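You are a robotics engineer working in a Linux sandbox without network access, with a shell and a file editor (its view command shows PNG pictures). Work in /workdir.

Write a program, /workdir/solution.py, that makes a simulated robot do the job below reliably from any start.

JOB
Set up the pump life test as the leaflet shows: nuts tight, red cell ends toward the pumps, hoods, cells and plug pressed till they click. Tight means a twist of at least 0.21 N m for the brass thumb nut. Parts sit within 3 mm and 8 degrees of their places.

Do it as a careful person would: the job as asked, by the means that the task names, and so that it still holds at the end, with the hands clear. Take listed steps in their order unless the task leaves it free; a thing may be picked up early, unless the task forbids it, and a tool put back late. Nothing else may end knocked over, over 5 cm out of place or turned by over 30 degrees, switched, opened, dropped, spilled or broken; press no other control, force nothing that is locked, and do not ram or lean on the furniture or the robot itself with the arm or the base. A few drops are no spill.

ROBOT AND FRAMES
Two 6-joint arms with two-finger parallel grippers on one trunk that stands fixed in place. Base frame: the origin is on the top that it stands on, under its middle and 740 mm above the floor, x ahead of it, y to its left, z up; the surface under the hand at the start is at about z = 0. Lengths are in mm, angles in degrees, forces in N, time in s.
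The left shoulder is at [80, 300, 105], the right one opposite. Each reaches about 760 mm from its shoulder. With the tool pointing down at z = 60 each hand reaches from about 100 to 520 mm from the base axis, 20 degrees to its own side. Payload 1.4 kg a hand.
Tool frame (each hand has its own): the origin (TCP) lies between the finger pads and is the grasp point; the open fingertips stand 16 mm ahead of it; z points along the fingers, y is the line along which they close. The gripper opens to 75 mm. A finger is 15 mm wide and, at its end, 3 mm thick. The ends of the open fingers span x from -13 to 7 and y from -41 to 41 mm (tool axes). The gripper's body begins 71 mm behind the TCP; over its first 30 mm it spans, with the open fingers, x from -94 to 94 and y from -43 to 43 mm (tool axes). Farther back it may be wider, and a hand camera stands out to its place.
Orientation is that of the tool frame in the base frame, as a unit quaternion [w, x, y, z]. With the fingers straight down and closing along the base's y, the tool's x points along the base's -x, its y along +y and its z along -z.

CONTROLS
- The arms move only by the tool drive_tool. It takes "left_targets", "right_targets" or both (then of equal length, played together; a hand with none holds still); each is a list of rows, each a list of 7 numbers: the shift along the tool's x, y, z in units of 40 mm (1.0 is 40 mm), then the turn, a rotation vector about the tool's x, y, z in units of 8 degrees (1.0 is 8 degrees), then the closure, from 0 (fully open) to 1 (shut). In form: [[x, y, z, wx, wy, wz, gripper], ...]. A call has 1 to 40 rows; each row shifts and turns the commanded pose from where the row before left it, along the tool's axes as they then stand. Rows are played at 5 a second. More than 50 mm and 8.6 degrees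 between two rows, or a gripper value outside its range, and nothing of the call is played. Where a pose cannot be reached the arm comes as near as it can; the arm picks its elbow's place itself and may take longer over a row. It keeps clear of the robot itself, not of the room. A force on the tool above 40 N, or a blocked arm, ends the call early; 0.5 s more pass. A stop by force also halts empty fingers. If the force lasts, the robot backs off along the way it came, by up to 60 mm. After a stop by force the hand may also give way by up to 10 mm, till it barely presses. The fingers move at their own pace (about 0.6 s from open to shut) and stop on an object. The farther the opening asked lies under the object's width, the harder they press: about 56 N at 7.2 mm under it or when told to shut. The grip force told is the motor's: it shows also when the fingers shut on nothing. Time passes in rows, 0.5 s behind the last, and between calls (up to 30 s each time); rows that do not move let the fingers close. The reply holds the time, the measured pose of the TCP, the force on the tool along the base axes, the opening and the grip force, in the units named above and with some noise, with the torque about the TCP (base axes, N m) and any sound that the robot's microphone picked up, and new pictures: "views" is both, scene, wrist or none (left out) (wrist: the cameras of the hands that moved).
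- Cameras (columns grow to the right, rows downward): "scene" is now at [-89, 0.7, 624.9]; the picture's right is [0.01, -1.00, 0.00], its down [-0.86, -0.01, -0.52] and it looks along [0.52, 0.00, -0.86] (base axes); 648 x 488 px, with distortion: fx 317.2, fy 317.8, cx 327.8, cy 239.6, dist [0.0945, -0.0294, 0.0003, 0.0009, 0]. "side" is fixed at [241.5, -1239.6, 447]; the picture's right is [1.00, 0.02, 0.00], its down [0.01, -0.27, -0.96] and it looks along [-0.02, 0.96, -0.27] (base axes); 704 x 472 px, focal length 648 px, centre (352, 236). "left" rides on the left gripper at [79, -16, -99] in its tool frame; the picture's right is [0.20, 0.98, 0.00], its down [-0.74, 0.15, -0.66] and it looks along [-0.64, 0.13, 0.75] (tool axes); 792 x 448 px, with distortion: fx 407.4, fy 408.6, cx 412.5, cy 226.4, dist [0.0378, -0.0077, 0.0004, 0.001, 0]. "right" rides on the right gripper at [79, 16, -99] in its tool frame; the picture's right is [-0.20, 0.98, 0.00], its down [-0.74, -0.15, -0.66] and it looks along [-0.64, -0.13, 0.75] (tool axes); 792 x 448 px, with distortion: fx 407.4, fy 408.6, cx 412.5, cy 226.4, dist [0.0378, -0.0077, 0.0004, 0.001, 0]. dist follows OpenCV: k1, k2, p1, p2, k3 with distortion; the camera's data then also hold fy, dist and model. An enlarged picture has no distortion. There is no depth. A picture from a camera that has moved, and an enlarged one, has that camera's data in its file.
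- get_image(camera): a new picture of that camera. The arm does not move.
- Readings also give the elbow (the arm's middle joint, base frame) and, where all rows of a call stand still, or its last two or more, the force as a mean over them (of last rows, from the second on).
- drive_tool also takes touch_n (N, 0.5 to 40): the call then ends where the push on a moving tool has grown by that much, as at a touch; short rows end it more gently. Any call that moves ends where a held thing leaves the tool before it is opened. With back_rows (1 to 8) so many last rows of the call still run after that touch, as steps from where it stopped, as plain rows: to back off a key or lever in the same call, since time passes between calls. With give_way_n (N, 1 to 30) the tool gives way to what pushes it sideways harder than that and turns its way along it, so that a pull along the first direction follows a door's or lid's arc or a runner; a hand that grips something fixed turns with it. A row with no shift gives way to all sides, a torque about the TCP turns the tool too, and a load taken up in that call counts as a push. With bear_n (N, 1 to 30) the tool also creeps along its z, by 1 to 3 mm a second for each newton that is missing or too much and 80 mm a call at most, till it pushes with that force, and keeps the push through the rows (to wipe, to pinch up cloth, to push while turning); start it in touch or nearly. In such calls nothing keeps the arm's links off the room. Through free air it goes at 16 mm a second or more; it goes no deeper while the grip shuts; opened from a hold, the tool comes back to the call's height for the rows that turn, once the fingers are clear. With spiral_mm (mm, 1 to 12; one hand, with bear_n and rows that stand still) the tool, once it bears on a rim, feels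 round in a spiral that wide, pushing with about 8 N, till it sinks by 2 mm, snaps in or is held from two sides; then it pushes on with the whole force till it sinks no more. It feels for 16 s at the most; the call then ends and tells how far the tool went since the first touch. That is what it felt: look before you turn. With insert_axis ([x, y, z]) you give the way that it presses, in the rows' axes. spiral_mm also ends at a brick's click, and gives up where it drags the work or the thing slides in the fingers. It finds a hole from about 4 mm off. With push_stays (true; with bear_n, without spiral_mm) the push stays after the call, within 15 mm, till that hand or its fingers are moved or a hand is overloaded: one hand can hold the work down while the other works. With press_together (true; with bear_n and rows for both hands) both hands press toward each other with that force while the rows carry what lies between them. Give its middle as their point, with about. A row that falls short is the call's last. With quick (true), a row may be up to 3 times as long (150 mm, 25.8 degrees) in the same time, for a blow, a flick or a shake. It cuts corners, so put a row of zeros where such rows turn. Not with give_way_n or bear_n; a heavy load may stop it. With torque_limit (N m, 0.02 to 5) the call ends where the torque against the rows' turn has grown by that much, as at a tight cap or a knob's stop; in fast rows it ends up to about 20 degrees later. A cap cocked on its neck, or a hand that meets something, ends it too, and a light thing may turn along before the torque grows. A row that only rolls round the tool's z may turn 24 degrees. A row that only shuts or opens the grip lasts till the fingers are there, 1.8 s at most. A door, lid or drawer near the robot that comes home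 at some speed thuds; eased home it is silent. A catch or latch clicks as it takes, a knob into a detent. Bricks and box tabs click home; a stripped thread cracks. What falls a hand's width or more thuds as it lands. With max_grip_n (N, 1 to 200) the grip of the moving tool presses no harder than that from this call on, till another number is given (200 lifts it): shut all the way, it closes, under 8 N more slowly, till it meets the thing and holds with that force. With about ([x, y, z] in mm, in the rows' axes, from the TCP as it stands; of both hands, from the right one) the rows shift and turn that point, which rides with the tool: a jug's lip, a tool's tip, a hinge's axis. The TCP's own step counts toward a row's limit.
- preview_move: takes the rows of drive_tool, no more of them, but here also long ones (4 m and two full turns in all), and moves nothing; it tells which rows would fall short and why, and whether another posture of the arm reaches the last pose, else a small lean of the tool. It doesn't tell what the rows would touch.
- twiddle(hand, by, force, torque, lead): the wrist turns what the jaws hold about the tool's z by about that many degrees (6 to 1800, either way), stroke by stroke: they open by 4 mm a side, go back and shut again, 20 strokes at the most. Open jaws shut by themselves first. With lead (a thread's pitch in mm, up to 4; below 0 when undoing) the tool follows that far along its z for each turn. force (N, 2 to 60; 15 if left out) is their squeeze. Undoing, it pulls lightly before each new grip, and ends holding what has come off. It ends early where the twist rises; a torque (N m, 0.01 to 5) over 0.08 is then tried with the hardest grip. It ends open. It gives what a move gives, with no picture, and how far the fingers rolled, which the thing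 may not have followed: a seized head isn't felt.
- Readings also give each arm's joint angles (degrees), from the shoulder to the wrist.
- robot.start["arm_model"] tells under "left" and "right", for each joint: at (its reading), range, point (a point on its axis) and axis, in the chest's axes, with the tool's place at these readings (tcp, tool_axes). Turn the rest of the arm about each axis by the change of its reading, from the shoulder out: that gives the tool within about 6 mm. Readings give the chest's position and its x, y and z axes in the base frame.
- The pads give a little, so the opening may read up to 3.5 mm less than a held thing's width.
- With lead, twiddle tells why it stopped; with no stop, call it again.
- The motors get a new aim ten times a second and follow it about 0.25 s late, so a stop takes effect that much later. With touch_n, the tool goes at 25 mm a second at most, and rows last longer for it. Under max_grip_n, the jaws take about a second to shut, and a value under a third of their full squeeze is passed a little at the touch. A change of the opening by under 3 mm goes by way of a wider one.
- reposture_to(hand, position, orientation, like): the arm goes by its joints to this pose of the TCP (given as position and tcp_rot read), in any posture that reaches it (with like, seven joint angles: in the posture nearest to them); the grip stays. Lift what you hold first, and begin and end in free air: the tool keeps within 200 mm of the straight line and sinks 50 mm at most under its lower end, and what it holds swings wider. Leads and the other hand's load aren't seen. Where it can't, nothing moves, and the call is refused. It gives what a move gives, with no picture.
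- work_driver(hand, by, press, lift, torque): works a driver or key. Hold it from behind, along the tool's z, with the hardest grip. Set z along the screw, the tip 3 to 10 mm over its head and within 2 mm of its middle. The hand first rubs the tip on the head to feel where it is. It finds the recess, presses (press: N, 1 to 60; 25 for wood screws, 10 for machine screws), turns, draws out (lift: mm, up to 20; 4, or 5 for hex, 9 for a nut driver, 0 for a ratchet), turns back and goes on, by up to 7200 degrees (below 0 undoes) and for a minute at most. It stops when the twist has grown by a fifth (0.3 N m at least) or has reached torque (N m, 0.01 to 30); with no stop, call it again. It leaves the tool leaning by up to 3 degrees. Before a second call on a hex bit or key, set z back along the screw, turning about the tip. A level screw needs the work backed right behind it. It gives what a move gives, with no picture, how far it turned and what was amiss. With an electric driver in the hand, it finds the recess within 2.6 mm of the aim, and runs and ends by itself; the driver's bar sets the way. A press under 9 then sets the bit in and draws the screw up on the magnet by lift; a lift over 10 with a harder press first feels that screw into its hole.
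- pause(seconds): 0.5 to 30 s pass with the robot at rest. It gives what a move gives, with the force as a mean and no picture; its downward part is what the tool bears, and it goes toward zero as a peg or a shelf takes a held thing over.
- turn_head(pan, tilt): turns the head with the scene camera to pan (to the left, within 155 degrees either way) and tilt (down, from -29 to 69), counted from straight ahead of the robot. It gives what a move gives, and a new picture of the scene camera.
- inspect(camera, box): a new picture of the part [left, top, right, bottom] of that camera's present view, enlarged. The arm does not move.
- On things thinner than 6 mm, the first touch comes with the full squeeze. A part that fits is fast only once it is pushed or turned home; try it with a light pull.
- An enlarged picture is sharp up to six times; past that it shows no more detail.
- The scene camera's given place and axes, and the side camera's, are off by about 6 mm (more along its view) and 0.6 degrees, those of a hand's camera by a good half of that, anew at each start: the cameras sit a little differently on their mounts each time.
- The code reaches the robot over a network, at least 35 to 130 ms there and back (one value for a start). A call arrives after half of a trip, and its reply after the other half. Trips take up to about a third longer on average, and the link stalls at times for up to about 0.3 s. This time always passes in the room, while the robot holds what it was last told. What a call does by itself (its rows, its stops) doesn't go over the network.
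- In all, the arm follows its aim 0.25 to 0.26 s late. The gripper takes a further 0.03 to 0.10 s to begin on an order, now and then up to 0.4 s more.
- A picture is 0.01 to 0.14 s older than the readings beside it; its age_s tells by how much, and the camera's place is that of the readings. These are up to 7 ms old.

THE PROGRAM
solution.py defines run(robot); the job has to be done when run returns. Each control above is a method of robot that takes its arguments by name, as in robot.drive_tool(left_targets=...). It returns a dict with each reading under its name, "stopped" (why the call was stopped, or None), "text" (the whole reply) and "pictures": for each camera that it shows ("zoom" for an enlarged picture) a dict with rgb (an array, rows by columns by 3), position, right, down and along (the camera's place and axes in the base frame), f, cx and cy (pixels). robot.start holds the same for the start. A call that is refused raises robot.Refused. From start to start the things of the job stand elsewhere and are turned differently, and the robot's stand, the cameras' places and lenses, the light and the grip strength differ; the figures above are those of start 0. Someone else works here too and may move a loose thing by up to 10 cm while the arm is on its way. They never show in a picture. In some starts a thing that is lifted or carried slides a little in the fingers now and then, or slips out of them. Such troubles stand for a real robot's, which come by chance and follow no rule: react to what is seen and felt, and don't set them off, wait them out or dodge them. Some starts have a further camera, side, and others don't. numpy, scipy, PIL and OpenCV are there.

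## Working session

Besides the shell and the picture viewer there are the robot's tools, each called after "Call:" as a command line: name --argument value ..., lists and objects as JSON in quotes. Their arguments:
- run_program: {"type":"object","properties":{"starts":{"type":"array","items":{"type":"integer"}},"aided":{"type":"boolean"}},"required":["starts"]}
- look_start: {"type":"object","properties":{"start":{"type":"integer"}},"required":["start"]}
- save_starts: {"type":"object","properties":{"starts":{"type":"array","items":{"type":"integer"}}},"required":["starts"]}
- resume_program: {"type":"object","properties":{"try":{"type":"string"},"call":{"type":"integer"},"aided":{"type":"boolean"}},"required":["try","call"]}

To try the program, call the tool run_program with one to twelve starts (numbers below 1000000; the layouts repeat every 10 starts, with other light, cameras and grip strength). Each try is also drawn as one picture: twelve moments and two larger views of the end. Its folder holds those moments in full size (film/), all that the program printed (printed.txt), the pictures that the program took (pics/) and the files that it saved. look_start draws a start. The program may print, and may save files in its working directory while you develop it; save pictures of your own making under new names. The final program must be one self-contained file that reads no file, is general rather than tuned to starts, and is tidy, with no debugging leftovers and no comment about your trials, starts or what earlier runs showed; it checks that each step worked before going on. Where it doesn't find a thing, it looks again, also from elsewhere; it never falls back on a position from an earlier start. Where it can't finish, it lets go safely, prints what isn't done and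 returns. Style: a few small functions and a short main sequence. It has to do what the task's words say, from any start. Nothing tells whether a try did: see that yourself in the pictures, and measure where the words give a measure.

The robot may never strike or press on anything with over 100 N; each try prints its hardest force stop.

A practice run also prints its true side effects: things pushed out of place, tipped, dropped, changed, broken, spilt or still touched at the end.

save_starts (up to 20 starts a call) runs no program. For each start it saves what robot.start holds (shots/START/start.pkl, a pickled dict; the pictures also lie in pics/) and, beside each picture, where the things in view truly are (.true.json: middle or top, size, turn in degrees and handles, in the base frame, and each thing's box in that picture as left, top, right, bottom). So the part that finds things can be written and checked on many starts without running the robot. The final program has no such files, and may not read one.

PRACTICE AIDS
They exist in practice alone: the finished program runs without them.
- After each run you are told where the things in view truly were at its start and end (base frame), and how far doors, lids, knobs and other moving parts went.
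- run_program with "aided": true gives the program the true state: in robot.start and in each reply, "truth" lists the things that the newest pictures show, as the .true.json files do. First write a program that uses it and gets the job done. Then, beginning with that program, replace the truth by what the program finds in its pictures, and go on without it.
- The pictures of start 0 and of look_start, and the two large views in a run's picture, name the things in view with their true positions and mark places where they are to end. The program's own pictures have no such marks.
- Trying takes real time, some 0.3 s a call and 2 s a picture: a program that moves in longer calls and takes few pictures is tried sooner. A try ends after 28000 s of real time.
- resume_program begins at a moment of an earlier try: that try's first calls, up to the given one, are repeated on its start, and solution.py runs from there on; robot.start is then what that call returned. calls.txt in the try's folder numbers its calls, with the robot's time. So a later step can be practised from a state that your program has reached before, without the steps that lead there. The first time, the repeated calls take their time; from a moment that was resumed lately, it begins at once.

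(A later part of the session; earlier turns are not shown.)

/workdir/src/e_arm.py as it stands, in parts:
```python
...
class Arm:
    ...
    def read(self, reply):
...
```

```bash
cd /workdir; grep -e MOVE -e DIP -e LOWERED -e SEATED -e FAILED -e heard -e stroke -e NUT -e yaws -e tighten -e 'hold nut' runs/013_start100/log.txt | cut -c1-175 | awk '/tighten/{n++; if(n%3!=1) next} {print}' | head -75
```

```text
[59 86s 101r] MOVE bar left True 3.2 [478.88  -5.5   14.  ] [358.55  -6.35  80.  ]
[78 123s 139r] DIP bar 0 10.37 [-0.44  0.71 14.63  0.99  1.2  -0.05]
[80 126s 143r] LOWERED bar 0.33
[86 132s 150r] SEATED bar 0.94 [-0.19  1.56  2.48  0.09 -0.01 -0.1 ]
[86 132s 153r] MOVE nut right False 4.0 [ 298.61 -354.63    0.  ] [165.   0.   0.]
[97 157s 178r] hold nut (0.93, 61, array([-0.21, -0.36,  0.  , -0.01,  0.1 , -0.  ])) (0.93, 61, array([ 0.36, -0.29, -0.5 , -0.01,  1.56, -0.  ]))
[102 164s 183r] MOVE nut left True 2.98 [165.   0.   0.] [359.87 117.64  87.  ]
[115 194s 213r] hold nut (0.54, 32, array([-0.85,  0.1 , -0.11,  0.  ,  0.09, -0.  ])) (0.51, 30, array([-0.69,  0.01, -0.29,  0.01,  1.03, -0.  ]))
[118 198s 217r] hold nut (0.47, 28, array([-0.07,  0.07,  0.01,  0.  ,  0.04, -0.  ])) (0.48, 29, array([-0.32,  0.13,  0.36,  0.  ,  0.85,  0.  ]))
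[123 208s 227r] DIP nut 0 7.72 [ 0.26 -0.29 10.28  0.65  0.76 -0.01]
[125 211s 230r] LOWERED nut 2.31
[126 211s 231r] yaws 156 -72 -33.69
[128 215s 235r] stroke 0 None [  0.13   0.38   6.37  -0.26   0.34 -70.93] [-0.04  0.04  0.11] [ 1.2 -2.6  3.4] 27.2 18.5
[133 223s 245r] NUT 0.53 [ 0.69  0.66  7.49 -0.    0.   -0.  ]
[135 231s 257r] stroke 1 None [  1.17   0.59   1.67  -0.14   0.1  -71.29] [-0.06  0.04  0.03] [ 1.7 -1.1  3.3] 26.9 15.0
[139 238s 263r] NUT 0.51 [ 0.35  0.58  6.34 -0.    0.    0.  ]
[141 246s 271r] stroke 2 None [  1.21   1.12   0.23   0.11   0.63 -71.18] [-0.09 -0.03  0.01] [ 3.  -3.   3.4] 27.4 15.1
[145 252s 278r] NUT 0.54 [ 0.3   0.51  4.97 -0.    0.   -0.  ]
[147 263s 291r] stroke 3 None [  1.07   0.68  -0.34   0.1    0.23 -71.44] [0.04 0.07 0.08] [ 2.5 -2.2  2.7] 26.9 14.9
[151 269s 298r] NUT 0.52 [ 0.54  0.64  4.71 -0.    0.   -0.  ]
[153 278s 308r] stroke 4 None [  1.95   1.28   0.16   0.22   0.36 -71.29] [-0.06 -0.02  0.03] [ 1.4 -2.9  3.8] 27.7 10.5
[157 285s 315r] NUT 0.59 [ 0.63  0.69  3.75 -0.    0.    0.  ]
[159 293s 326r] stroke 5 None [  1.92   0.8    0.37   0.27   0.02 -71.55] [0.09 0.12 0.04] [ 2.4 -1.7  3.6] 26.9 16.0
[167 308s 338r] NUT 0.59 [ 0.39  0.67  2.91 -0.    0.    0.  ]
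[169 315s 348r] stroke 6 None [  0.63   0.53   0.07  -0.07   0.2  -71.65] [-0.04  0.09  0.06] [ 2.5 -1.3  3.2] 27.4 9.8
[174 324s 357r] NUT 0.64 [0.32 0.23 1.98 0.   0.   0.  ]
[176 332s 369r] stroke 7 None [  0.98   0.55   0.14  -0.13   0.5  -71.29] [-0.06 -0.03  0.03] [ 1.  -1.3  3.1] 26.9 14.2
[181 341s 381r] NUT 0.61 [ 0.44  0.77  1.55 -0.    0.    0.  ]
[183 348s 400r] stroke 8 None [  0.61   0.49  -0.55  -0.03   0.47 -71.29] [-0.04  0.04  0.09] [ 1.8 -1.9  4. ] 27.4 9.3
[188 356s 412r] NUT 0.53 [ 0.54  0.53  0.56 -0.    0.    0.  ]
[190 364s 437r] stroke 9 None [  1.3    0.94  -0.04  -0.1    0.37 -71.54] [0.02 0.05 0.06] [ 1.9 -0.9  3.3] 26.9 14.5
[194 371s 446r] NUT 0.5 [ 0.72  0.41  0.2   0.    0.   -0.  ]
[196 377s 454r] stroke 10 stopped in row 10 (left hand): the torque grew by the amount asked; the commanded pose is now the measured one [ 3.68 -0.18 -0.25 -1.04 -0.46 58.19] 
[198 380s 457r] tighten 1 [ 0.18 -0.02 -0.45  0.01 -0.05  0.04] [ 0.17 -0.01 -0.05] [ 2.  -1.2  2.7] [ 0.06 -0.36  0.28  0.05  0.05 -0.81] 26.0 53.7
[201 384s 463r] tighten 4 [ 0.22  0.12 -0.52  0.   -0.08 -0.58] [0.34 0.02 0.21] [ 2.2 -2.6  2.1] [-0.17 -0.24  0.11  0.14  0.16 -2.89] 26.0 53.6
[204 388s 468r] tighten 7 [-0.54 -0.6  -0.18 -0.07 -0.07 -3.  ] [ 0.28 -0.01  0.3 ] [ 0.1 -2.5  0.4] [-0.14 -0.21  0.09  0.13  0.19 -3.51] 26.0 53.9
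[207 392s 474r] tighten 10 [-0.31 -0.42  0.01 -0.1  -0.22 -5.66] [ 0.33 -0.01  0.33] [ 2.  -2.8  1.6] [-0.22 -0.11  0.01  0.24  0.29 -3.77] 26.0 54.6
[210 397s 480r] tighten 13 [-0.48 -0.59  0.01 -0.2  -0.22 -8.11] [0.27 0.05 0.42] [ 1.8 -1.5  0.4] [-0.32 -0.09 -0.01  0.28  0.44 -4.23] 26.3 53.7
[213 401s 487r] tighten 16 [ -0.43  -0.67  -0.02  -0.3   -0.3  -10.54] [ 0.2  -0.08  0.5 ] [ 0.3 -2.   0.7] [-0.42 -0.01 -0.09  0.41  0.55 -4.69] 26.3 54.3
[216 405s 493r] tighten 19 [ -0.83  -1.04   0.23  -0.26  -0.31 -13.23] [0.1  0.14 0.54] [-0.2 -1.6 -0.7] [-0.39 -0.07  0.02  0.31  0.48 -5.03] 26.3 53.7
[219 409s 500r] tighten 22 [ -0.68  -1.09   0.23  -0.28  -0.34 -15.71] [0.23 0.04 0.59] [ 1.6 -2.   1. ] [-0.48 -0.14  0.12  0.3   0.63 -5.47] 26.3 54.3
[222 414s 506r] tighten 25 [ -0.93  -1.22  -0.28  -0.27  -0.43 -18.29] [0.08 0.07 0.63] [ 1.2 -1.8  0.7] [-0.49 -0.03 -0.08  0.48  0.64 -5.88] 26.3 55.0
[225 418s 512r] tighten 28 [ -1.15  -1.49  -0.27  -0.22  -0.43 -20.93] [0.07 0.09 0.75] [ 1.9 -1.4  1.3] [-0.47 -0.13  0.06  0.4   0.57 -6.24] 26.3 54.3
[228 422s 518r] tighten 31 [ -1.43  -1.36  -0.16  -0.08  -0.37 -23.91] [0.   0.03 0.77] [ 1.  -0.7  1.2] [-0.44 -0.31  0.28  0.2   0.54 -6.3 ] 26.3 55.2
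[231 426s 524r] tighten 34 [ -1.48  -1.54  -0.36  -0.07  -0.35 -26.34] [-0.02  0.02  0.81] [ 1.8 -1.1  1.5] [-0.49 -0.39  0.39  0.16  0.57 -6.82] 26.3 55.0
[234 431s 531r] tighten 37 [ -1.49  -1.77  -0.36  -0.09  -0.47 -28.87] [-0.04  0.06  0.87] [ 1.9 -1.8  2.1] [-0.51 -0.39  0.42  0.24  0.59 -7.26] 26.3 55.6
[241 438s 541r] SEATED nut 0.52 [0.74 0.06 0.1  0.   0.   0.  ]
[241 438s 541r] MOVE nut right True 4.05 [ 147.84 -243.85    0.  ] [ 357.23 -130.34   87.  ]
[255 466s 569r] hold nut (0.41, 28, array([-0.2 , -0.21, -0.05, -0.  ,  0.02,  0.  ])) (0.43, 30, array([ 0.31, -0.2 , -0.52, -0.01,  1.97,  0.  ]))
[258 472s 578r] DIP nut 0 8.09 [ 0.22 -0.62  9.91 -0.45  1.41 -0.15]
[260 475s 581r] LOWERED nut 2.19
[261 475s 582r] yaws 192 -36 -67.37
[263 478s 587r] stroke 0 None [  0.15  -0.29   6.13  -0.51   0.22 -35.18] [-0.04 -0.07  0.07] [2.8 1.3 4. ] 27.2 17.4
[267 484s 594r] NUT 0.34 [ 0.22  0.07  6.55 -0.    0.   -0.  ]
[269 493s 605r] stroke 1 None [ -0.04  -0.53   1.45  -0.67  -0.23 -34.86] [-0.06 -0.02  0.06] [2.5 1.1 3.6] 26.9 16.0
[275 504s 615r] NUT 0.34 [ 0.54  0.08  5.76 -0.    0.   -0.  ]
[277 512s 625r] stroke 2 None [ -0.1   -1.03   0.83  -0.69   0.02 -34.86] [-0.03 -0.04  0.06] [2.6 0.5 3.3] 27.7 10.7
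[281 518s 633r] NUT 0.37 [ 0.82  0.02  5.62 -0.    0.   -0.  ]
[283 528s 647r] stroke 3 None [ -0.26  -1.26   0.76  -0.78  -0.19 -35.18] [-0.08  0.07  0.06] [2.3 0.9 2.9] 26.9 15.1
[287 534s 653r] NUT 0.4 [ 0.58  0.2   4.54 -0.    0.    0.  ]
[289 542s 662r] stroke 4 None [  0.02  -1.38   1.51  -0.35  -0.36 -35.18] [-0.07  0.07  0.03] [2.6 0.8 4.4] 27.4 10.0
[293 549s 669r] NUT 0.38 [ 0.54 -0.13  3.43  0.    0.   -0.  ]
[295 557s 677r] stroke 5 None [ -0.22  -1.05   1.27  -0.71  -0.34 -35.11] [-0.08  0.01  0.06] [3.  0.4 3.2] 26.6 13.7
[299 563s 683r] NUT 0.45 [ 0.65 -0.49  2.37  0.    0.    0.  ]
[301 572s 694r] stroke 6 None [  0.    -1.82   1.13  -0.99  -0.1  -34.86] [-0.05 -0.04  0.04] [ 1.6 -0.7  3.9] 27.4 9.9
[305 578s 702r] NUT 0.45 [ 0.59 -0.04  2.05  0.    0.   -0.  ]
[307 588s 720r] stroke 7 None [ -0.19  -1.24   1.85  -0.73  -0.08 -35.11] [ 0.01 -0.08  0.1 ] [2.6 0.3 4.8] 26.6 13.9
[311 594s 730r] NUT 0.47 [ 0.65  0.12  1.59  0.    0.   -0.  ]
[313 603s 748r] stroke 8 None [ -0.26  -0.95   1.25  -0.78  -0.19 -35.11] [-0.04  0.01  0.07] [0.5 0.3 1.7] 27.4 9.8
[317 610s 757r] NUT 0.37 [ 0.33  0.4   0.98 -0.   -0.   -0.  ]
[319 619s 780r] stroke 9 None [  0.09  -1.22   0.87  -0.57  -0.28 -34.78] [-0.06 -0.06  0.06] [2.  1.1 4.2] 26.6 10.5
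[323 626s 788r] NUT 0.1 [-0.07  0.02  3.05 -0.   -0.    0.  ]
[325 633s 808r] stroke 10 stopped in row 12 (right hand): the torque grew by the amount asked; the commanded pose is now the measured one [ 2.34  1.23  1.99 -0.74 -0.96 62.44]
[327 636s 814r] tighten 1 [ 0.21 -0.28 -0.33  0.01 -0.01 -0.15] [ 0.13 -0.06  0.03] [-0.6 -2.5 -1. ] [ 0.36 -0.06 -0.28  0.05 -0.18 -1.27] 26.0 53.6
[330 640s 822r] tighten 4 [ 0.07  0.04 -0.12 -0.02 -0.02 -0.79] [0.44 0.11 0.19] [ 1.1 -2.6 -0.2] [ 0.09 -0.22 -0.05 -0.07 -0.07 -3.3 ] 26.0 54.5
```

```bash
cd /workdir && for s in 101 105; do grep -e MOVE -e DIP -e LOWERED -e SEATED -e FAILED -e heard -e 'stroke.*stopped' -e yaws -e tighten runs/013_start$s/log.txt | cut -c1-150 | awk '/tighten/{last=$0; next} {if(last)print last; last=""; print}'; done; grep -e '  swing' -e MOVE runs/013_start105/log.txt | cut -c1-200
```

```text
[59 84s 101r] MOVE bar left True 2.15 [422.25  52.84  14.  ] [302.08  53.19  80.  ]
[85 132s 149r] DIP bar 0 8.51 [ 0.3   0.21 16.49  1.08  0.95  0.01]
[87 135s 152r] LOWERED bar 1.87
[93 140s 160r] SEATED bar 0.95 [-0.66  1.33  2.18  0.13 -0.02 -0.03]
[93 140s 162r] MOVE nut right False 3.38 [ 320.16 -291.85    0.  ] [120.   0.   0.]
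[111 177s 192r] MOVE nut left True 2.4 [120.   0.   0.] [302.35 177.19  87.  ]
[131 220s 233r] DIP nut 0 6.62 [ 0.62  0.43 11.38  0.49  1.55  0.06]
[133 223s 236r] LOWERED nut 3.07
[134 223s 236r] yaws 132 -96 -14.58
[207 390s 450r] stroke 10 stopped in row 9 (left hand): the torque grew by the amount asked; the commanded pose is now the measured one [ 2.74  1.42 -
[247 444s 538r] tighten 39 [ -1.54  -0.95  -0.03  -0.49  -0.46 -32.26] [0.09 0.01 0.73] [-1.2 -0.7  0.3] [-0.7   1.04 -1.03  1.01  0.66 -5.98] 26.9 54
[252 448s 545r] SEATED nut 0.35 [ 0.09 -0.13  0.61 -0.    0.    0.  ]
[252 448s 546r] MOVE nut right True 3.12 [ 311.61 -151.      0.  ] [301.82 -70.81  87.  ]
[283 510s 606r] DIP nut 0 8.75 [ 1.12  0.38  9.25 -0.47  1.46 -0.  ]
[285 513s 609r] LOWERED nut 2.26
[286 513s 610r] yaws 60 -156 43.4
[370 700s 864r] stroke 10 stopped in row 11 (right hand): the torque grew by the amount asked; the commanded pose is now the measured one [  2.91   2.
[387 723s 903r] tighten 16 [  0.56  -1.31  -0.01   0.19  -0.47 -11.27] [-0.04  0.03  0.47] [2.8 1.5 1.2] [-0.53 -0.5   0.28  0.61  0.63 -4.16] 26.0 54
[392 727s 910r] SEATED nut 0.41 [ 0.31 -0.39  0.17  0.    0.   -0.  ]
[59 88s 107r] MOVE bar left True 3.26 [465.55  42.31  14.  ] [345.59  41.81  80.  ]
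[81 132s 155r] DIP bar 0 0.54 [ 0.21 -0.16 24.46  0.23  0.55  0.02]
[87 141s 166r] DIP bar 1 0.45 [-0.39  0.04 24.55  0.1   0.5   0.07]
[96 153s 179r] DIP bar 2 0.39 [-0.14 -0.15 24.61  0.04  0.2   0.  ]
[101 160s 189r] DIP bar 3 10.08 [ 0.61  0.71 14.92  0.93  0.82 -0.09]
[103 164s 193r] LOWERED bar 1.06
[109 168s 199r] SEATED bar 0.94 [ 0.49  0.49  1.9   0.1  -0.02 -0.15]
[109 168s 199r] MOVE nut left True 5.08 [ 102.09 -157.68    0.  ] [344.91 165.81  87.  ]
[110 172s 201r] FAILED the left arm was stopped: left hand out of reach, approached as far as the arm can ['run', 'do_move', 'pick', 'reach', 'travel'
[114 180s 212r] MOVE nut left True 5.09 [ 102.12 -157.69    0.  ] [344.91 165.81  87.  ]
[140 233s 276r] DIP nut 0 6.42 [-0.07 -0.58 11.58  0.47  1.04  0.05]
[142 236s 280r] LOWERED nut 1.54
[143 236s 281r] yaws 168 -60 -47.24
[263 503s 589r] stroke 10 stopped in row 9 (left hand): the torque grew by the amount asked; the commanded pose is now the measured one [-1.21  1.57  
[303 560s 691r] tighten 39 [ -0.18   0.88  -0.39  -2.28  -0.22 -29.  ] [ 0.32 -0.09  0.92] [ 0.  -3.6  2.2] [-0.6  -0.57  0.9   0.63  1.62 -8.43] 26.5
[308 565s 698r] SEATED nut 0.45 [ 0.29  0.26 -1.03 -0.    0.    0.  ]
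[308 565s 698r] MOVE nut right True 2.99 [ 370.16 -314.83    0.  ] [346.26 -82.19  87.  ]
[322 593s 732r] DIP nut 0 3.53 [ 0.12 -0.06 14.47 -0.26  0.6   0.05]
[324 596s 737r] LOWERED nut 2.93
[325 596s 737r] yaws 156 -60 -43.55
[396 763s 985r] stroke 11 stopped in row 3 (right hand): the torque grew by the amount asked; the commanded pose is now the measured one [ -0.01   2.3
[414 789s 1029r] tighten 17 [ -0.41  -0.2   -0.23   0.07  -0.35 -12.26] [-0.03  0.23  0.53] [-0.6 -4.1  0.9] [-0.24  1.07 -1.88  0.86  0.5  -4.55] 26.
[419 794s 1037r] SEATED nut 0.52 [ 0.26  0.27  0.24 -0.    0.   -0.  ]
[59 88s 107r] MOVE bar left True 3.26 [465.55  42.31  14.  ] [345.59  41.81  80.  ]
[61 97s 113r]   swing [-28.19  47.45 -35.64 -20.13 -20.48 -59.67] off [-0.15 -0.09  0.13  0.1   0.13  0.22] droop [-0.04 -0.02  0.03  0.02  0.03  0.07] F [ 2.9 -1.8  1.6]
[69 110s 125r]   swing [-36.83  20.3  -11.56 -19.68 -18.48 -50.88] off [ 0.05  0.04  0.14 -0.26 -0.37 -0.  ] droop [-0.03 -0.06  0.3  -0.11 -0.15  0.07] F [-0.3  0.6 -3.4]
[91 145s 171r]   swing [-36.88  20.29 -11.72 -19.58 -18.42 -50.83] off [ 0.05 -0.1   0.17 -0.   -0.04 -0.06] droop [-0.01 -0.09 -0.39  0.04 -0.22  0.01] F [ 1.3 -0.5 -1.7]
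[109 168s 199r] MOVE nut left True 5.08 [ 102.09 -157.68    0.  ] [344.91 165.81  87.  ]
[114 180s 212r] MOVE nut left True 5.09 [ 102.12 -157.69    0.  ] [344.91 165.81  87.  ]
[116 192s 220r]   swing [-77.14  47.1  -32.17 -12.47  -1.4   75.51] off [-0.34  0.87 -1.58  0.25  0.95 -0.68] droop [-0.19  0.63 -1.29  0.02  0.6  -0.55] F [ 1.8 -5.1  0.9]
[129 217s 251r]   swing [-28.34  18.8   -8.43  -7.64  -1.27 -47.12] off [-0.78  0.45 -0.45 -0.47 -0.58  0.51] droop [-0.82  1.5  -1.5  -0.21  0.31 -0.15] F [ 1.9 -0.2 -0.2]
[132 221s 257r]   swing [-28.4   18.52  -7.95  -7.93  -1.2  -47.24] off [-0.49  0.17 -0.1  -0.4  -0.17  0.33] droop [-1.18  1.5  -1.5  -0.44  0.27  0.01] F [-0.2  0.6 -0.1]
[135 224s 262r]   swing [-28.33  18.57  -7.97  -7.89  -1.16 -47.23] off [-0.11  0.24 -0.25 -0.17 -0.05  0.02] droop [-1.2   1.5  -1.5  -0.49  0.26  0.01] F [ 1.5 -1.5  0.1]
[308 565s 698r] MOVE nut right True 2.99 [ 370.16 -314.83    0.  ] [346.26 -82.19  87.  ]
[311 576s 706r]   swing [ -1.66  18.62  12.56 -34.09  -1.09   0.41] off [ 0.02  0.08 -0.2   0.14 -0.12 -0.12] droop [ 0.    0.02 -0.06  0.04 -0.03 -0.03] F [-1.4 -0.2 -0.9]
[318 587s 722r]   swing [ 33.81  25.75 -19.6   -9.4   -0.78 -43.57] off [-0.09 -0.12  0.37 -0.12 -0.08  0.45] droop [-0.02 -0.01  0.14  0.01 -0.05  0.28] F [-0.7 -0.5 -0.7]
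```

```bash
cd /workdir && sed -n '/^\[109 /,/^\[118 /p' runs/013_start105/log.txt | cut -c1-520; grep -e '  swing' runs/013_start10[01]/log.txt | cut -c26-200; python3 - <<'E'
import re,numpy as np
for s in (100,101,105):
    L=open(f'/workdir/runs/013_start{s}/log.txt').read().splitlines()
    n=0;out=[]
    for l in L:
        if '  settle' in l: n+=1
        elif n and 'force' not in l: out.append(n-1); n=0
    print(s,out)
E
```

```text
[109 168s 199r] drift 0.59 478.38 [-0.25  0.25  0.43  0.15 -0.16 -0.11]
[109 168s 199r] SEATED bar 0.94 [ 0.49  0.49  1.9   0.1  -0.02 -0.15]
[109 168s 199r] MOVE nut left True 5.08 [ 102.09 -157.68    0.  ] [344.91 165.81  87.  ]
[109 168s 199r] travel [-87.54  47.52 -33.09 -12.07  -1.42 -73.8 ] rows 15 spare 1.0
[110 172s 201r]    REPLY {'left hand out of reach, approached as far as the arm can': 'row 11 (row 11: the arm would meet the other arm; short by 30.0 mm and 7.0 degrees)'} F [-0.1  5.6 -2.5] M [-0.03  0.01 -0.02] gap 74.6
[110 172s 201r] FAILED the left arm was stopped: left hand out of reach, approached as far as the arm can ['run', 'do_move', 'pick', 'reach', 'travel', 'move']
[110 172s 201r] travel [ 95. -20.  15.  -8.   0.   0.] rows 35 spare 16.0
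[114 180s 212r] parts [('socket', 148, 255), ('socket', 172, 143), ('socket', 215, 308), ('socket', 287, 290), ('pump', 384, 262), ('pump', 445, 262), ('pump', 384, 322), ('pump', 444, 322), ('nut', 370, -315), ('nut', 102, -158), ('hood', 357, -170), ('hood', 198, -160), ('hood', 124, -228), ('hood', 105, -64), ('cell', 447, -151), ('cell', 448, -289), ('cell', 447, -216), ('cell', 447, -243), ('plug', 284, -199)]
[114 180s 212r] MOVE nut left True 5.09 [ 102.12 -157.69    0.  ] [344.91 165.81  87.  ]
[114 180s 212r] travel [-77.14  47.1  -32.17 -12.47  -1.4   75.51] rows 31 spare 1.0
[116 192s 220r]   swing [-77.14  47.1  -32.17 -12.47  -1.4   75.51] off [-0.34  0.87 -1.58  0.25  0.95 -0.68] droop [-0.19  0.63 -1.29  0.02  0.6  -0.55] F [ 1.8 -5.1  0.9]
[117 192s 222r] refind nut 0.95 78.12 moved [-0.32 -1.08 -0.   -0.    0.   -0.  ] z -0.38
[118 194s 222r]   settle 2.31 1.1 [ 0.35 -0.54  0.91 -0.14 -1.    0.67]
:[61 95s 107r]   swing [-33.58  51.02 -42.51 -21.84 -18.57 -48.19] off [ 0.01 -0.24  0.55 -0.36  0.06  0.23] droop [ 0.   -0.08  0.44 -0.19  0.02  0.08] F [ 2.7 -0.9 -0.2]
:[69 108s 121r]   swing [-43.27  24.5  -18.64 -22.27 -16.57 -38.75] off [-0.05  0.3  -0.59  0.28 -0.19  0.22] droop [-0.01  0.05 -0.03 -0.1  -0.    0.15] F [-0.7  0.8 -2.9]
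:[89 145s 162r]   swing [-12.79   7.34  27.46 -33.22  -0.25  -1.97] off [-0.02  0.15  0.07 -0.08  0.2  -0.03] droop [-0.01  0.04  0.02 -0.02  0.06 -0.01] F [-1.  -0.5 -0.1]
:[96 157s 177r]   swing [ 71.45  21.33   8.79 -29.19   0.73   5.41] off [ 0.1  -0.07 -0.17  0.11 -0.07 -0.02] droop [ 0.02  0.02 -0.02  0.01  0.04 -0.01] F [-0.3  0.8 -0.8]
:[105 179s 193r]   swing [-72.11  20.65   9.63 -30.75  -0.55   3.23] off [-0.03 -0.27  0.15  0.23  0.1   0.01] droop [-0.02 -0.17  0.01 -0.18 -0.2   0.05] F [ 0.6  0.3 -0.1]
:[114 194s 212r]   swing [-35.77  22.75 -14.61  -8.3   -0.48 -33.6 ] off [-0.    0.27 -0.07 -0.28 -0.09 -0.  ] droop [-0.02 -0.06 -0.01  0.18 -0.2   0.05] F [0.5 0.4 0.4]
:[117 198s 216r]   swing [-35.66  21.96 -13.29  -9.26  -0.49 -33.62] off [-0.15  0.32  0.03 -0.1   0.04  0.12] droop [-0.06  0.09  0.    0.15 -0.19  0.08] F [ 1.3 -0.6 -0.3]
:[244 449s 549r]   swing [ 21.92 -27.55  55.7  -26.49   0.22 -24.23] off [-0.52 -0.39 -0.04  0.24  0.13  0.65] droop [-0.38 -0.21 -0.03  0.09  0.08  0.51] F [ 0.7  0.6 -0.5]
:[254 466s 568r]   swing [ 23.17  18.47  -8.52  -8.78   0.43 -67.04] off [-0.06  0.03  0.38 -0.44  0.06 -0.  ] droop [-0.39 -0.21  0.19  0.11  0.13  0.51] F [ 0.5  0.  -1. ]
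:[61 92s 107r]   swing [-32.98  33.11 -11.96 -33.05 -17.57 -55.83] off [ 0.28 -0.11  0.3  -0.19  0.03 -0.04] droop [ 0.12 -0.03  0.14 -0.06  0.01 -0.01] F [-1.7  1.3 -0.3]
:[78 123s 136r]   swing [-43.71   9.24   1.67 -26.23 -15.13 -44.74] off [-0.25 -0.17  0.21  0.16 -0.13  0.24] droop [ 0.02 -0.23  0.21 -0.42  0.11  0.08] F [ 0.5  0.1 -1.7]
:[81 126s 141r]   swing [-43.97   9.3    1.9  -26.71 -15.32 -44.91] off [-0.01 -0.14 -0.36  0.12 -0.12  0.07] droop [ 0.02 -0.26  0.01 -0.39  0.08  0.1 ] F [-1.2 -0.2 -3.1]
:[96 154s 169r]   swing [ -0.47  11.39  22.71 -32.34   1.23   0.94] off [ 0.17  0.04 -0.11 -0.2   0.02 -0.29] droop [ 0.05  0.01 -0.03 -0.06  0.   -0.13] F [-2.2 -0.2  0.5]
:[105 170s 185r]   swing [ 76.68  17.03  14.64 -30.78   1.88  -2.06] off [-0.04 -0.14 -0.1  -0.04  0.09  0.23] droop [ 0.03 -0.06 -0.05 -0.04  0.06 -0.05] F [-1.2  0.3 -0.5]
:[114 191s 202r]   swing [-78.98  21.     8.19 -29.51   0.46   3.1 ] off [-0.02  0.32  0.11  0.17  0.04  0.03] droop [ 0.01 -0.11  0.04 -0.34  0.09  0.1 ] F [-0.2 -1.2  1.3]
:[126 212s 223r]   swing [-31.03  10.62   1.46 -11.1    0.9  -14.75] off [-0.09 -0.    0.31 -0.25 -0.13  0.08] droop [-0.01 -0.19  0.72 -0.28  0.06  0.12] F [-0.7  0.  -1.4]
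:[255 459s 553r]   swing [ 23.91  15.4   17.54 -31.29   1.57 -29.71] off [ 0.38  0.77 -0.12  0.1   0.04  0.07] droop [ 0.25  0.56 -0.08 -0.01  0.07 -0.03] F [-1.3 -0.2 -1.2]
:[272 491s 584r]   swing [46.29 19.4  -9.88 -8.22  1.71 43.53] off [-0.28  0.38 -0.24 -0.1   0.15  0.15] droop [ 0.13  0.83 -0.17 -0.06  0.03  0.01] F [1.5 0.6 1.1]
100 [0, 1, 6, 0, 0, 2, 0, 4, 1, 0, 0, 0, 0, 4, 1, 1, 1, 0, 3, 0, 2, 0, 2, 0, 0, 0, 0, 0, 0, 0, 0]
101 [7, 3, 1, 1, 1, 3, 2, 3, 2, 1, 0, 1, 2, 0, 0, 1, 2, 2, 8, 1, 8, 3, 1, 3, 4, 3, 1, 2, 1, 2, 2]
105 [0, 1, 8, 3, 2, 2, 6, 0, 3, 2, 6, 0, 8, 8, 8, 8, 4, 2, 8, 0, 0, 2, 1, 1, 0, 0, 1, 0, 0, 0, 0, 0, 0]
```

```bash
cd /workdir && sed -n '/^\[61 /,/^\[72 /p;/^\[274 /,/^\[283 /p' runs/013_start101/log.txt | cut -c1-120;  sed -n '/^\[69 /,/^\[101 /p' runs/013_start105/log.txt | cut -c1-150
```

```text
[61 92s 107r]   swing [-32.98  33.11 -11.96 -33.05 -17.57 -55.83] off [ 0.28 -0.11  0.3  -0.19  0.03 -0.04] droop [ 0.12
[62 92s 108r] refind bar 0.94 713.97 moved [-0.87 -0.69 -0.02 -0.   -0.   -0.2 ] z 13.92
[63 94s 109r]   settle 3.3 0.26 [-0.43  0.05 -0.17  0.15 -0.04 -0.01]
[64 96s 110r]   settle 0.5 -0.26 [-0.29  0.21 -0.34  0.24  0.92 -0.02]
[65 98s 112r]   settle 0.26 -1.1 [-0.29  0.19 -0.13  0.16  0.94 -0.04]
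[66 100s 113r]   settle 0.35 -1.56 [-0.31  0.14 -0.01  0.1   0.95 -0.02]
[67 102s 115r]   settle 0.74 -1.35 [-0.3   0.12 -0.01 -0.14  1.01  0.  ]
[68 104s 117r]   settle 1.11 -1.56 [-0.25  0.06  0.1   0.17  0.97  0.06]
[69 106s 118r]   settle 0.26 -0.46 [-0.23  0.15 -0.21  0.17  1.02 -0.1 ]
[70 108s 120r]   settle 0.35 -0.49 [-0.14  0.11 -0.15  0.13  0.74 -0.31]
[71 109s 121r] glide [  0.24  -0.17 -22.24] miss [ 0.59  0.74 -0.32  0.39 -0.05 -0.11]
[71 109s 121r]   settle 1.04 -1.35 [ 0.15  0.23 -0.17  0.13  0.27 -0.15]
[72 111s 123r]   settle 1.65 -1.29 [-0.01  0.29 -0.25  0.66 -0.08 -0.12]
[274 493s 588r]   settle 0.63 0.72 [ 0.52 -0.15  0.13  0.   -0.85 -0.58]
[275 495s 590r]   settle 0.57 0.73 [ 0.36 -0.12  0.11 -0.01 -0.97 -0.5 ]
[276 497s 592r]   settle 0.94 0.8 [ 0.35 -0.16  0.11  0.03 -1.08 -0.5 ]
[277 499s 594r]   settle 0.88 0.94 [ 0.35 -0.03 -0.07 -0.14 -0.97 -0.58]
[278 501s 597r]   settle 0.25 0.73 [ 0.47 -0.12  0.05 -0.07 -0.97 -0.53]
[279 503s 599r]   settle 0.21 0.92 [ 0.39 -0.04 -0.05  0.07 -0.85 -0.45]
[280 505s 600r]   settle 0.57 0.75 [ 0.53 -0.04  0.02 -0.11 -0.97 -0.43]
[281 507s 603r]   settle 1.4 -0.12 [ 0.36 -0.07  0.2  -0.48 -0.97 -0.43]
[283 510s 606r] DIP nut 0 8.75 [ 1.12  0.38  9.25 -0.47  1.46 -0.  ]
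[69 110s 125r]   swing [-36.83  20.3  -11.56 -19.68 -18.48 -50.88] off [ 0.05  0.04  0.14 -0.26 -0.37 -0.  ] droop [-0.03 -0.06  0.3  -0.11 -0.15  0.0
[70 110s 126r] drift 0.95 384.43 [ 1.06  1.35  0.65  0.28 -0.01  0.13]
[70 110s 127r] hold bar (0.8, 792, array([ 0.51,  0.01,  0.62,  0.06, -0.  , -0.01])) (0.8, 791, array([ 0.49,  0.02,  0.66,  0.05, -0.01, -0.  ]))
[70 110s 127r] line up [-1.54 -0.32  0.62  0.01 -0.25 -0.03]
[71 111s 129r] glide [-1.89 -0.17 -9.22] miss [-2.16  0.29 -3.28  0.43  0.22 -0.2 ]
[71 111s 129r]   settle 2.75 -3.32 [-0.09 -0.    0.7  -0.23  0.26 -0.04]
[72 113s 132r]   settle 0.95 -2.78 [-0.06 -0.04  0.64 -0.79  0.66  0.16]
[73 116s 135r]   settle 1.1 -0.9 [-0.04 -0.3   0.62 -0.83  0.6   0.04]
[74 118s 138r]   settle 1.05 -0.63 [-0.03 -0.42  0.74 -0.94  0.34  0.07]
[75 120s 141r]   settle 1.02 0.19 [-0.01 -0.3   0.43 -0.6   0.35 -0.06]
[76 122s 144r]   settle 0.88 0.19 [ 0.04 -0.29  0.41 -0.61  0.36  0.06]
[77 124s 146r]   settle 1.31 -0.11 [ 0.04 -0.27  0.39 -0.13  0.42  0.06]
[78 126s 149r]   settle 0.84 0.65 [ 0.09 -0.25  0.26 -0.39  0.17  0.35]
[79 128s 151r]   settle 0.8 -0.03 [ 0.01 -0.28  0.41 -0.22  0.18 -0.03]
[81 132s 155r] DIP bar 0 0.54 [ 0.21 -0.16 24.46  0.23  0.55  0.02]
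[83 133s 157r] glide [-0.61  0.41  8.75] miss [ 0.52 -0.37  3.8  -0.26 -0.6   0.03]
[83 133s 157r]   settle 0.68 2.02 [-0.05 -1.44  1.74 -1.85  0.23  0.1 ]
[84 135s 160r]   settle 2.67 -0.82 [-0.04 -0.58  0.95 -0.4   0.33  0.16]
[85 137s 162r]   settle 0.74 1.04 [ 0.07 -0.5   0.52 -0.35  0.14  0.03]
[86 139s 164r]   settle 0.43 1.29 [ 0.04 -0.55  0.46 -0.47  0.21 -0.08]
[87 141s 166r] DIP bar 1 0.45 [-0.39  0.04 24.55  0.1   0.5   0.07]
[89 142s 168r] glide [-0.32  0.42  8.69] miss [ 2.61 -2.53  4.01 -0.66 -0.87 -0.09]
[89 142s 168r] travel [-36.88  20.29 -11.72 -19.58 -18.42 -50.83] rows 2 spare 5.73
[91 145s 171r]   swing [-36.88  20.29 -11.72 -19.58 -18.42 -50.83] off [ 0.05 -0.1   0.17 -0.   -0.04 -0.06] droop [-0.01 -0.09 -0.39  0.04 -0.22  0.0
[92 145s 172r] drift 0.94 374.77 [ 0.41  0.46  1.06  0.21 -0.02 -0.03]
[92 145s 172r] hold bar (0.8, 795, array([-0.02, -0.  , -0.09,  0.  ,  0.05,  0.03])) (0.8, 794, array([-0.02, -0.  , -0.09, -0.  ,  0.05,  0.03]))
[92 145s 172r] line up [-0.48 -0.78 -0.79 -0.29 -0.07  0.08]
[93 147s 174r] glide [ -0.75  -1.26 -10.66] miss [-0.55 -1.24 -0.08 -0.21 -0.11 -0.19]
[93 147s 174r]   settle 1.59 -0.06 [-0.01 -0.1   0.21 -0.3  -0.04 -0.04]
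[94 149s 176r]   settle 1.62 0.14 [ 0.07 -0.01  0.04 -0.33  0.04 -0.11]
[95 151s 178r]   settle 0.57 -0.02 [-0.07  0.06 -0.07 -0.02  0.25  0.2 ]
[96 153s 179r] DIP bar 2 0.39 [-0.14 -0.15 24.61  0.04  0.2   0.  ]
[98 154s 182r] glide [-0.53 -0.07  8.56] miss [ 2.01 -1.94  4.69 -0.38 -0.64  0.04]
[98 154s 182r]   settle 2.63 2.92 [ 0.1  -1.12  1.12 -1.6   0.08 -0.1 ]
[99 156s 183r]   settle 1.33 1.94 [ 0.1   0.24 -0.77  0.58 -0.03 -0.03]
[100 158s 186r]   settle 0.45 1.87 [ 0.22  0.28 -0.78  0.7  -0.25  0.02]
[101 160s 189r] DIP bar 3 10.08 [ 0.61  0.71 14.92  0.93  0.82 -0.09]
```

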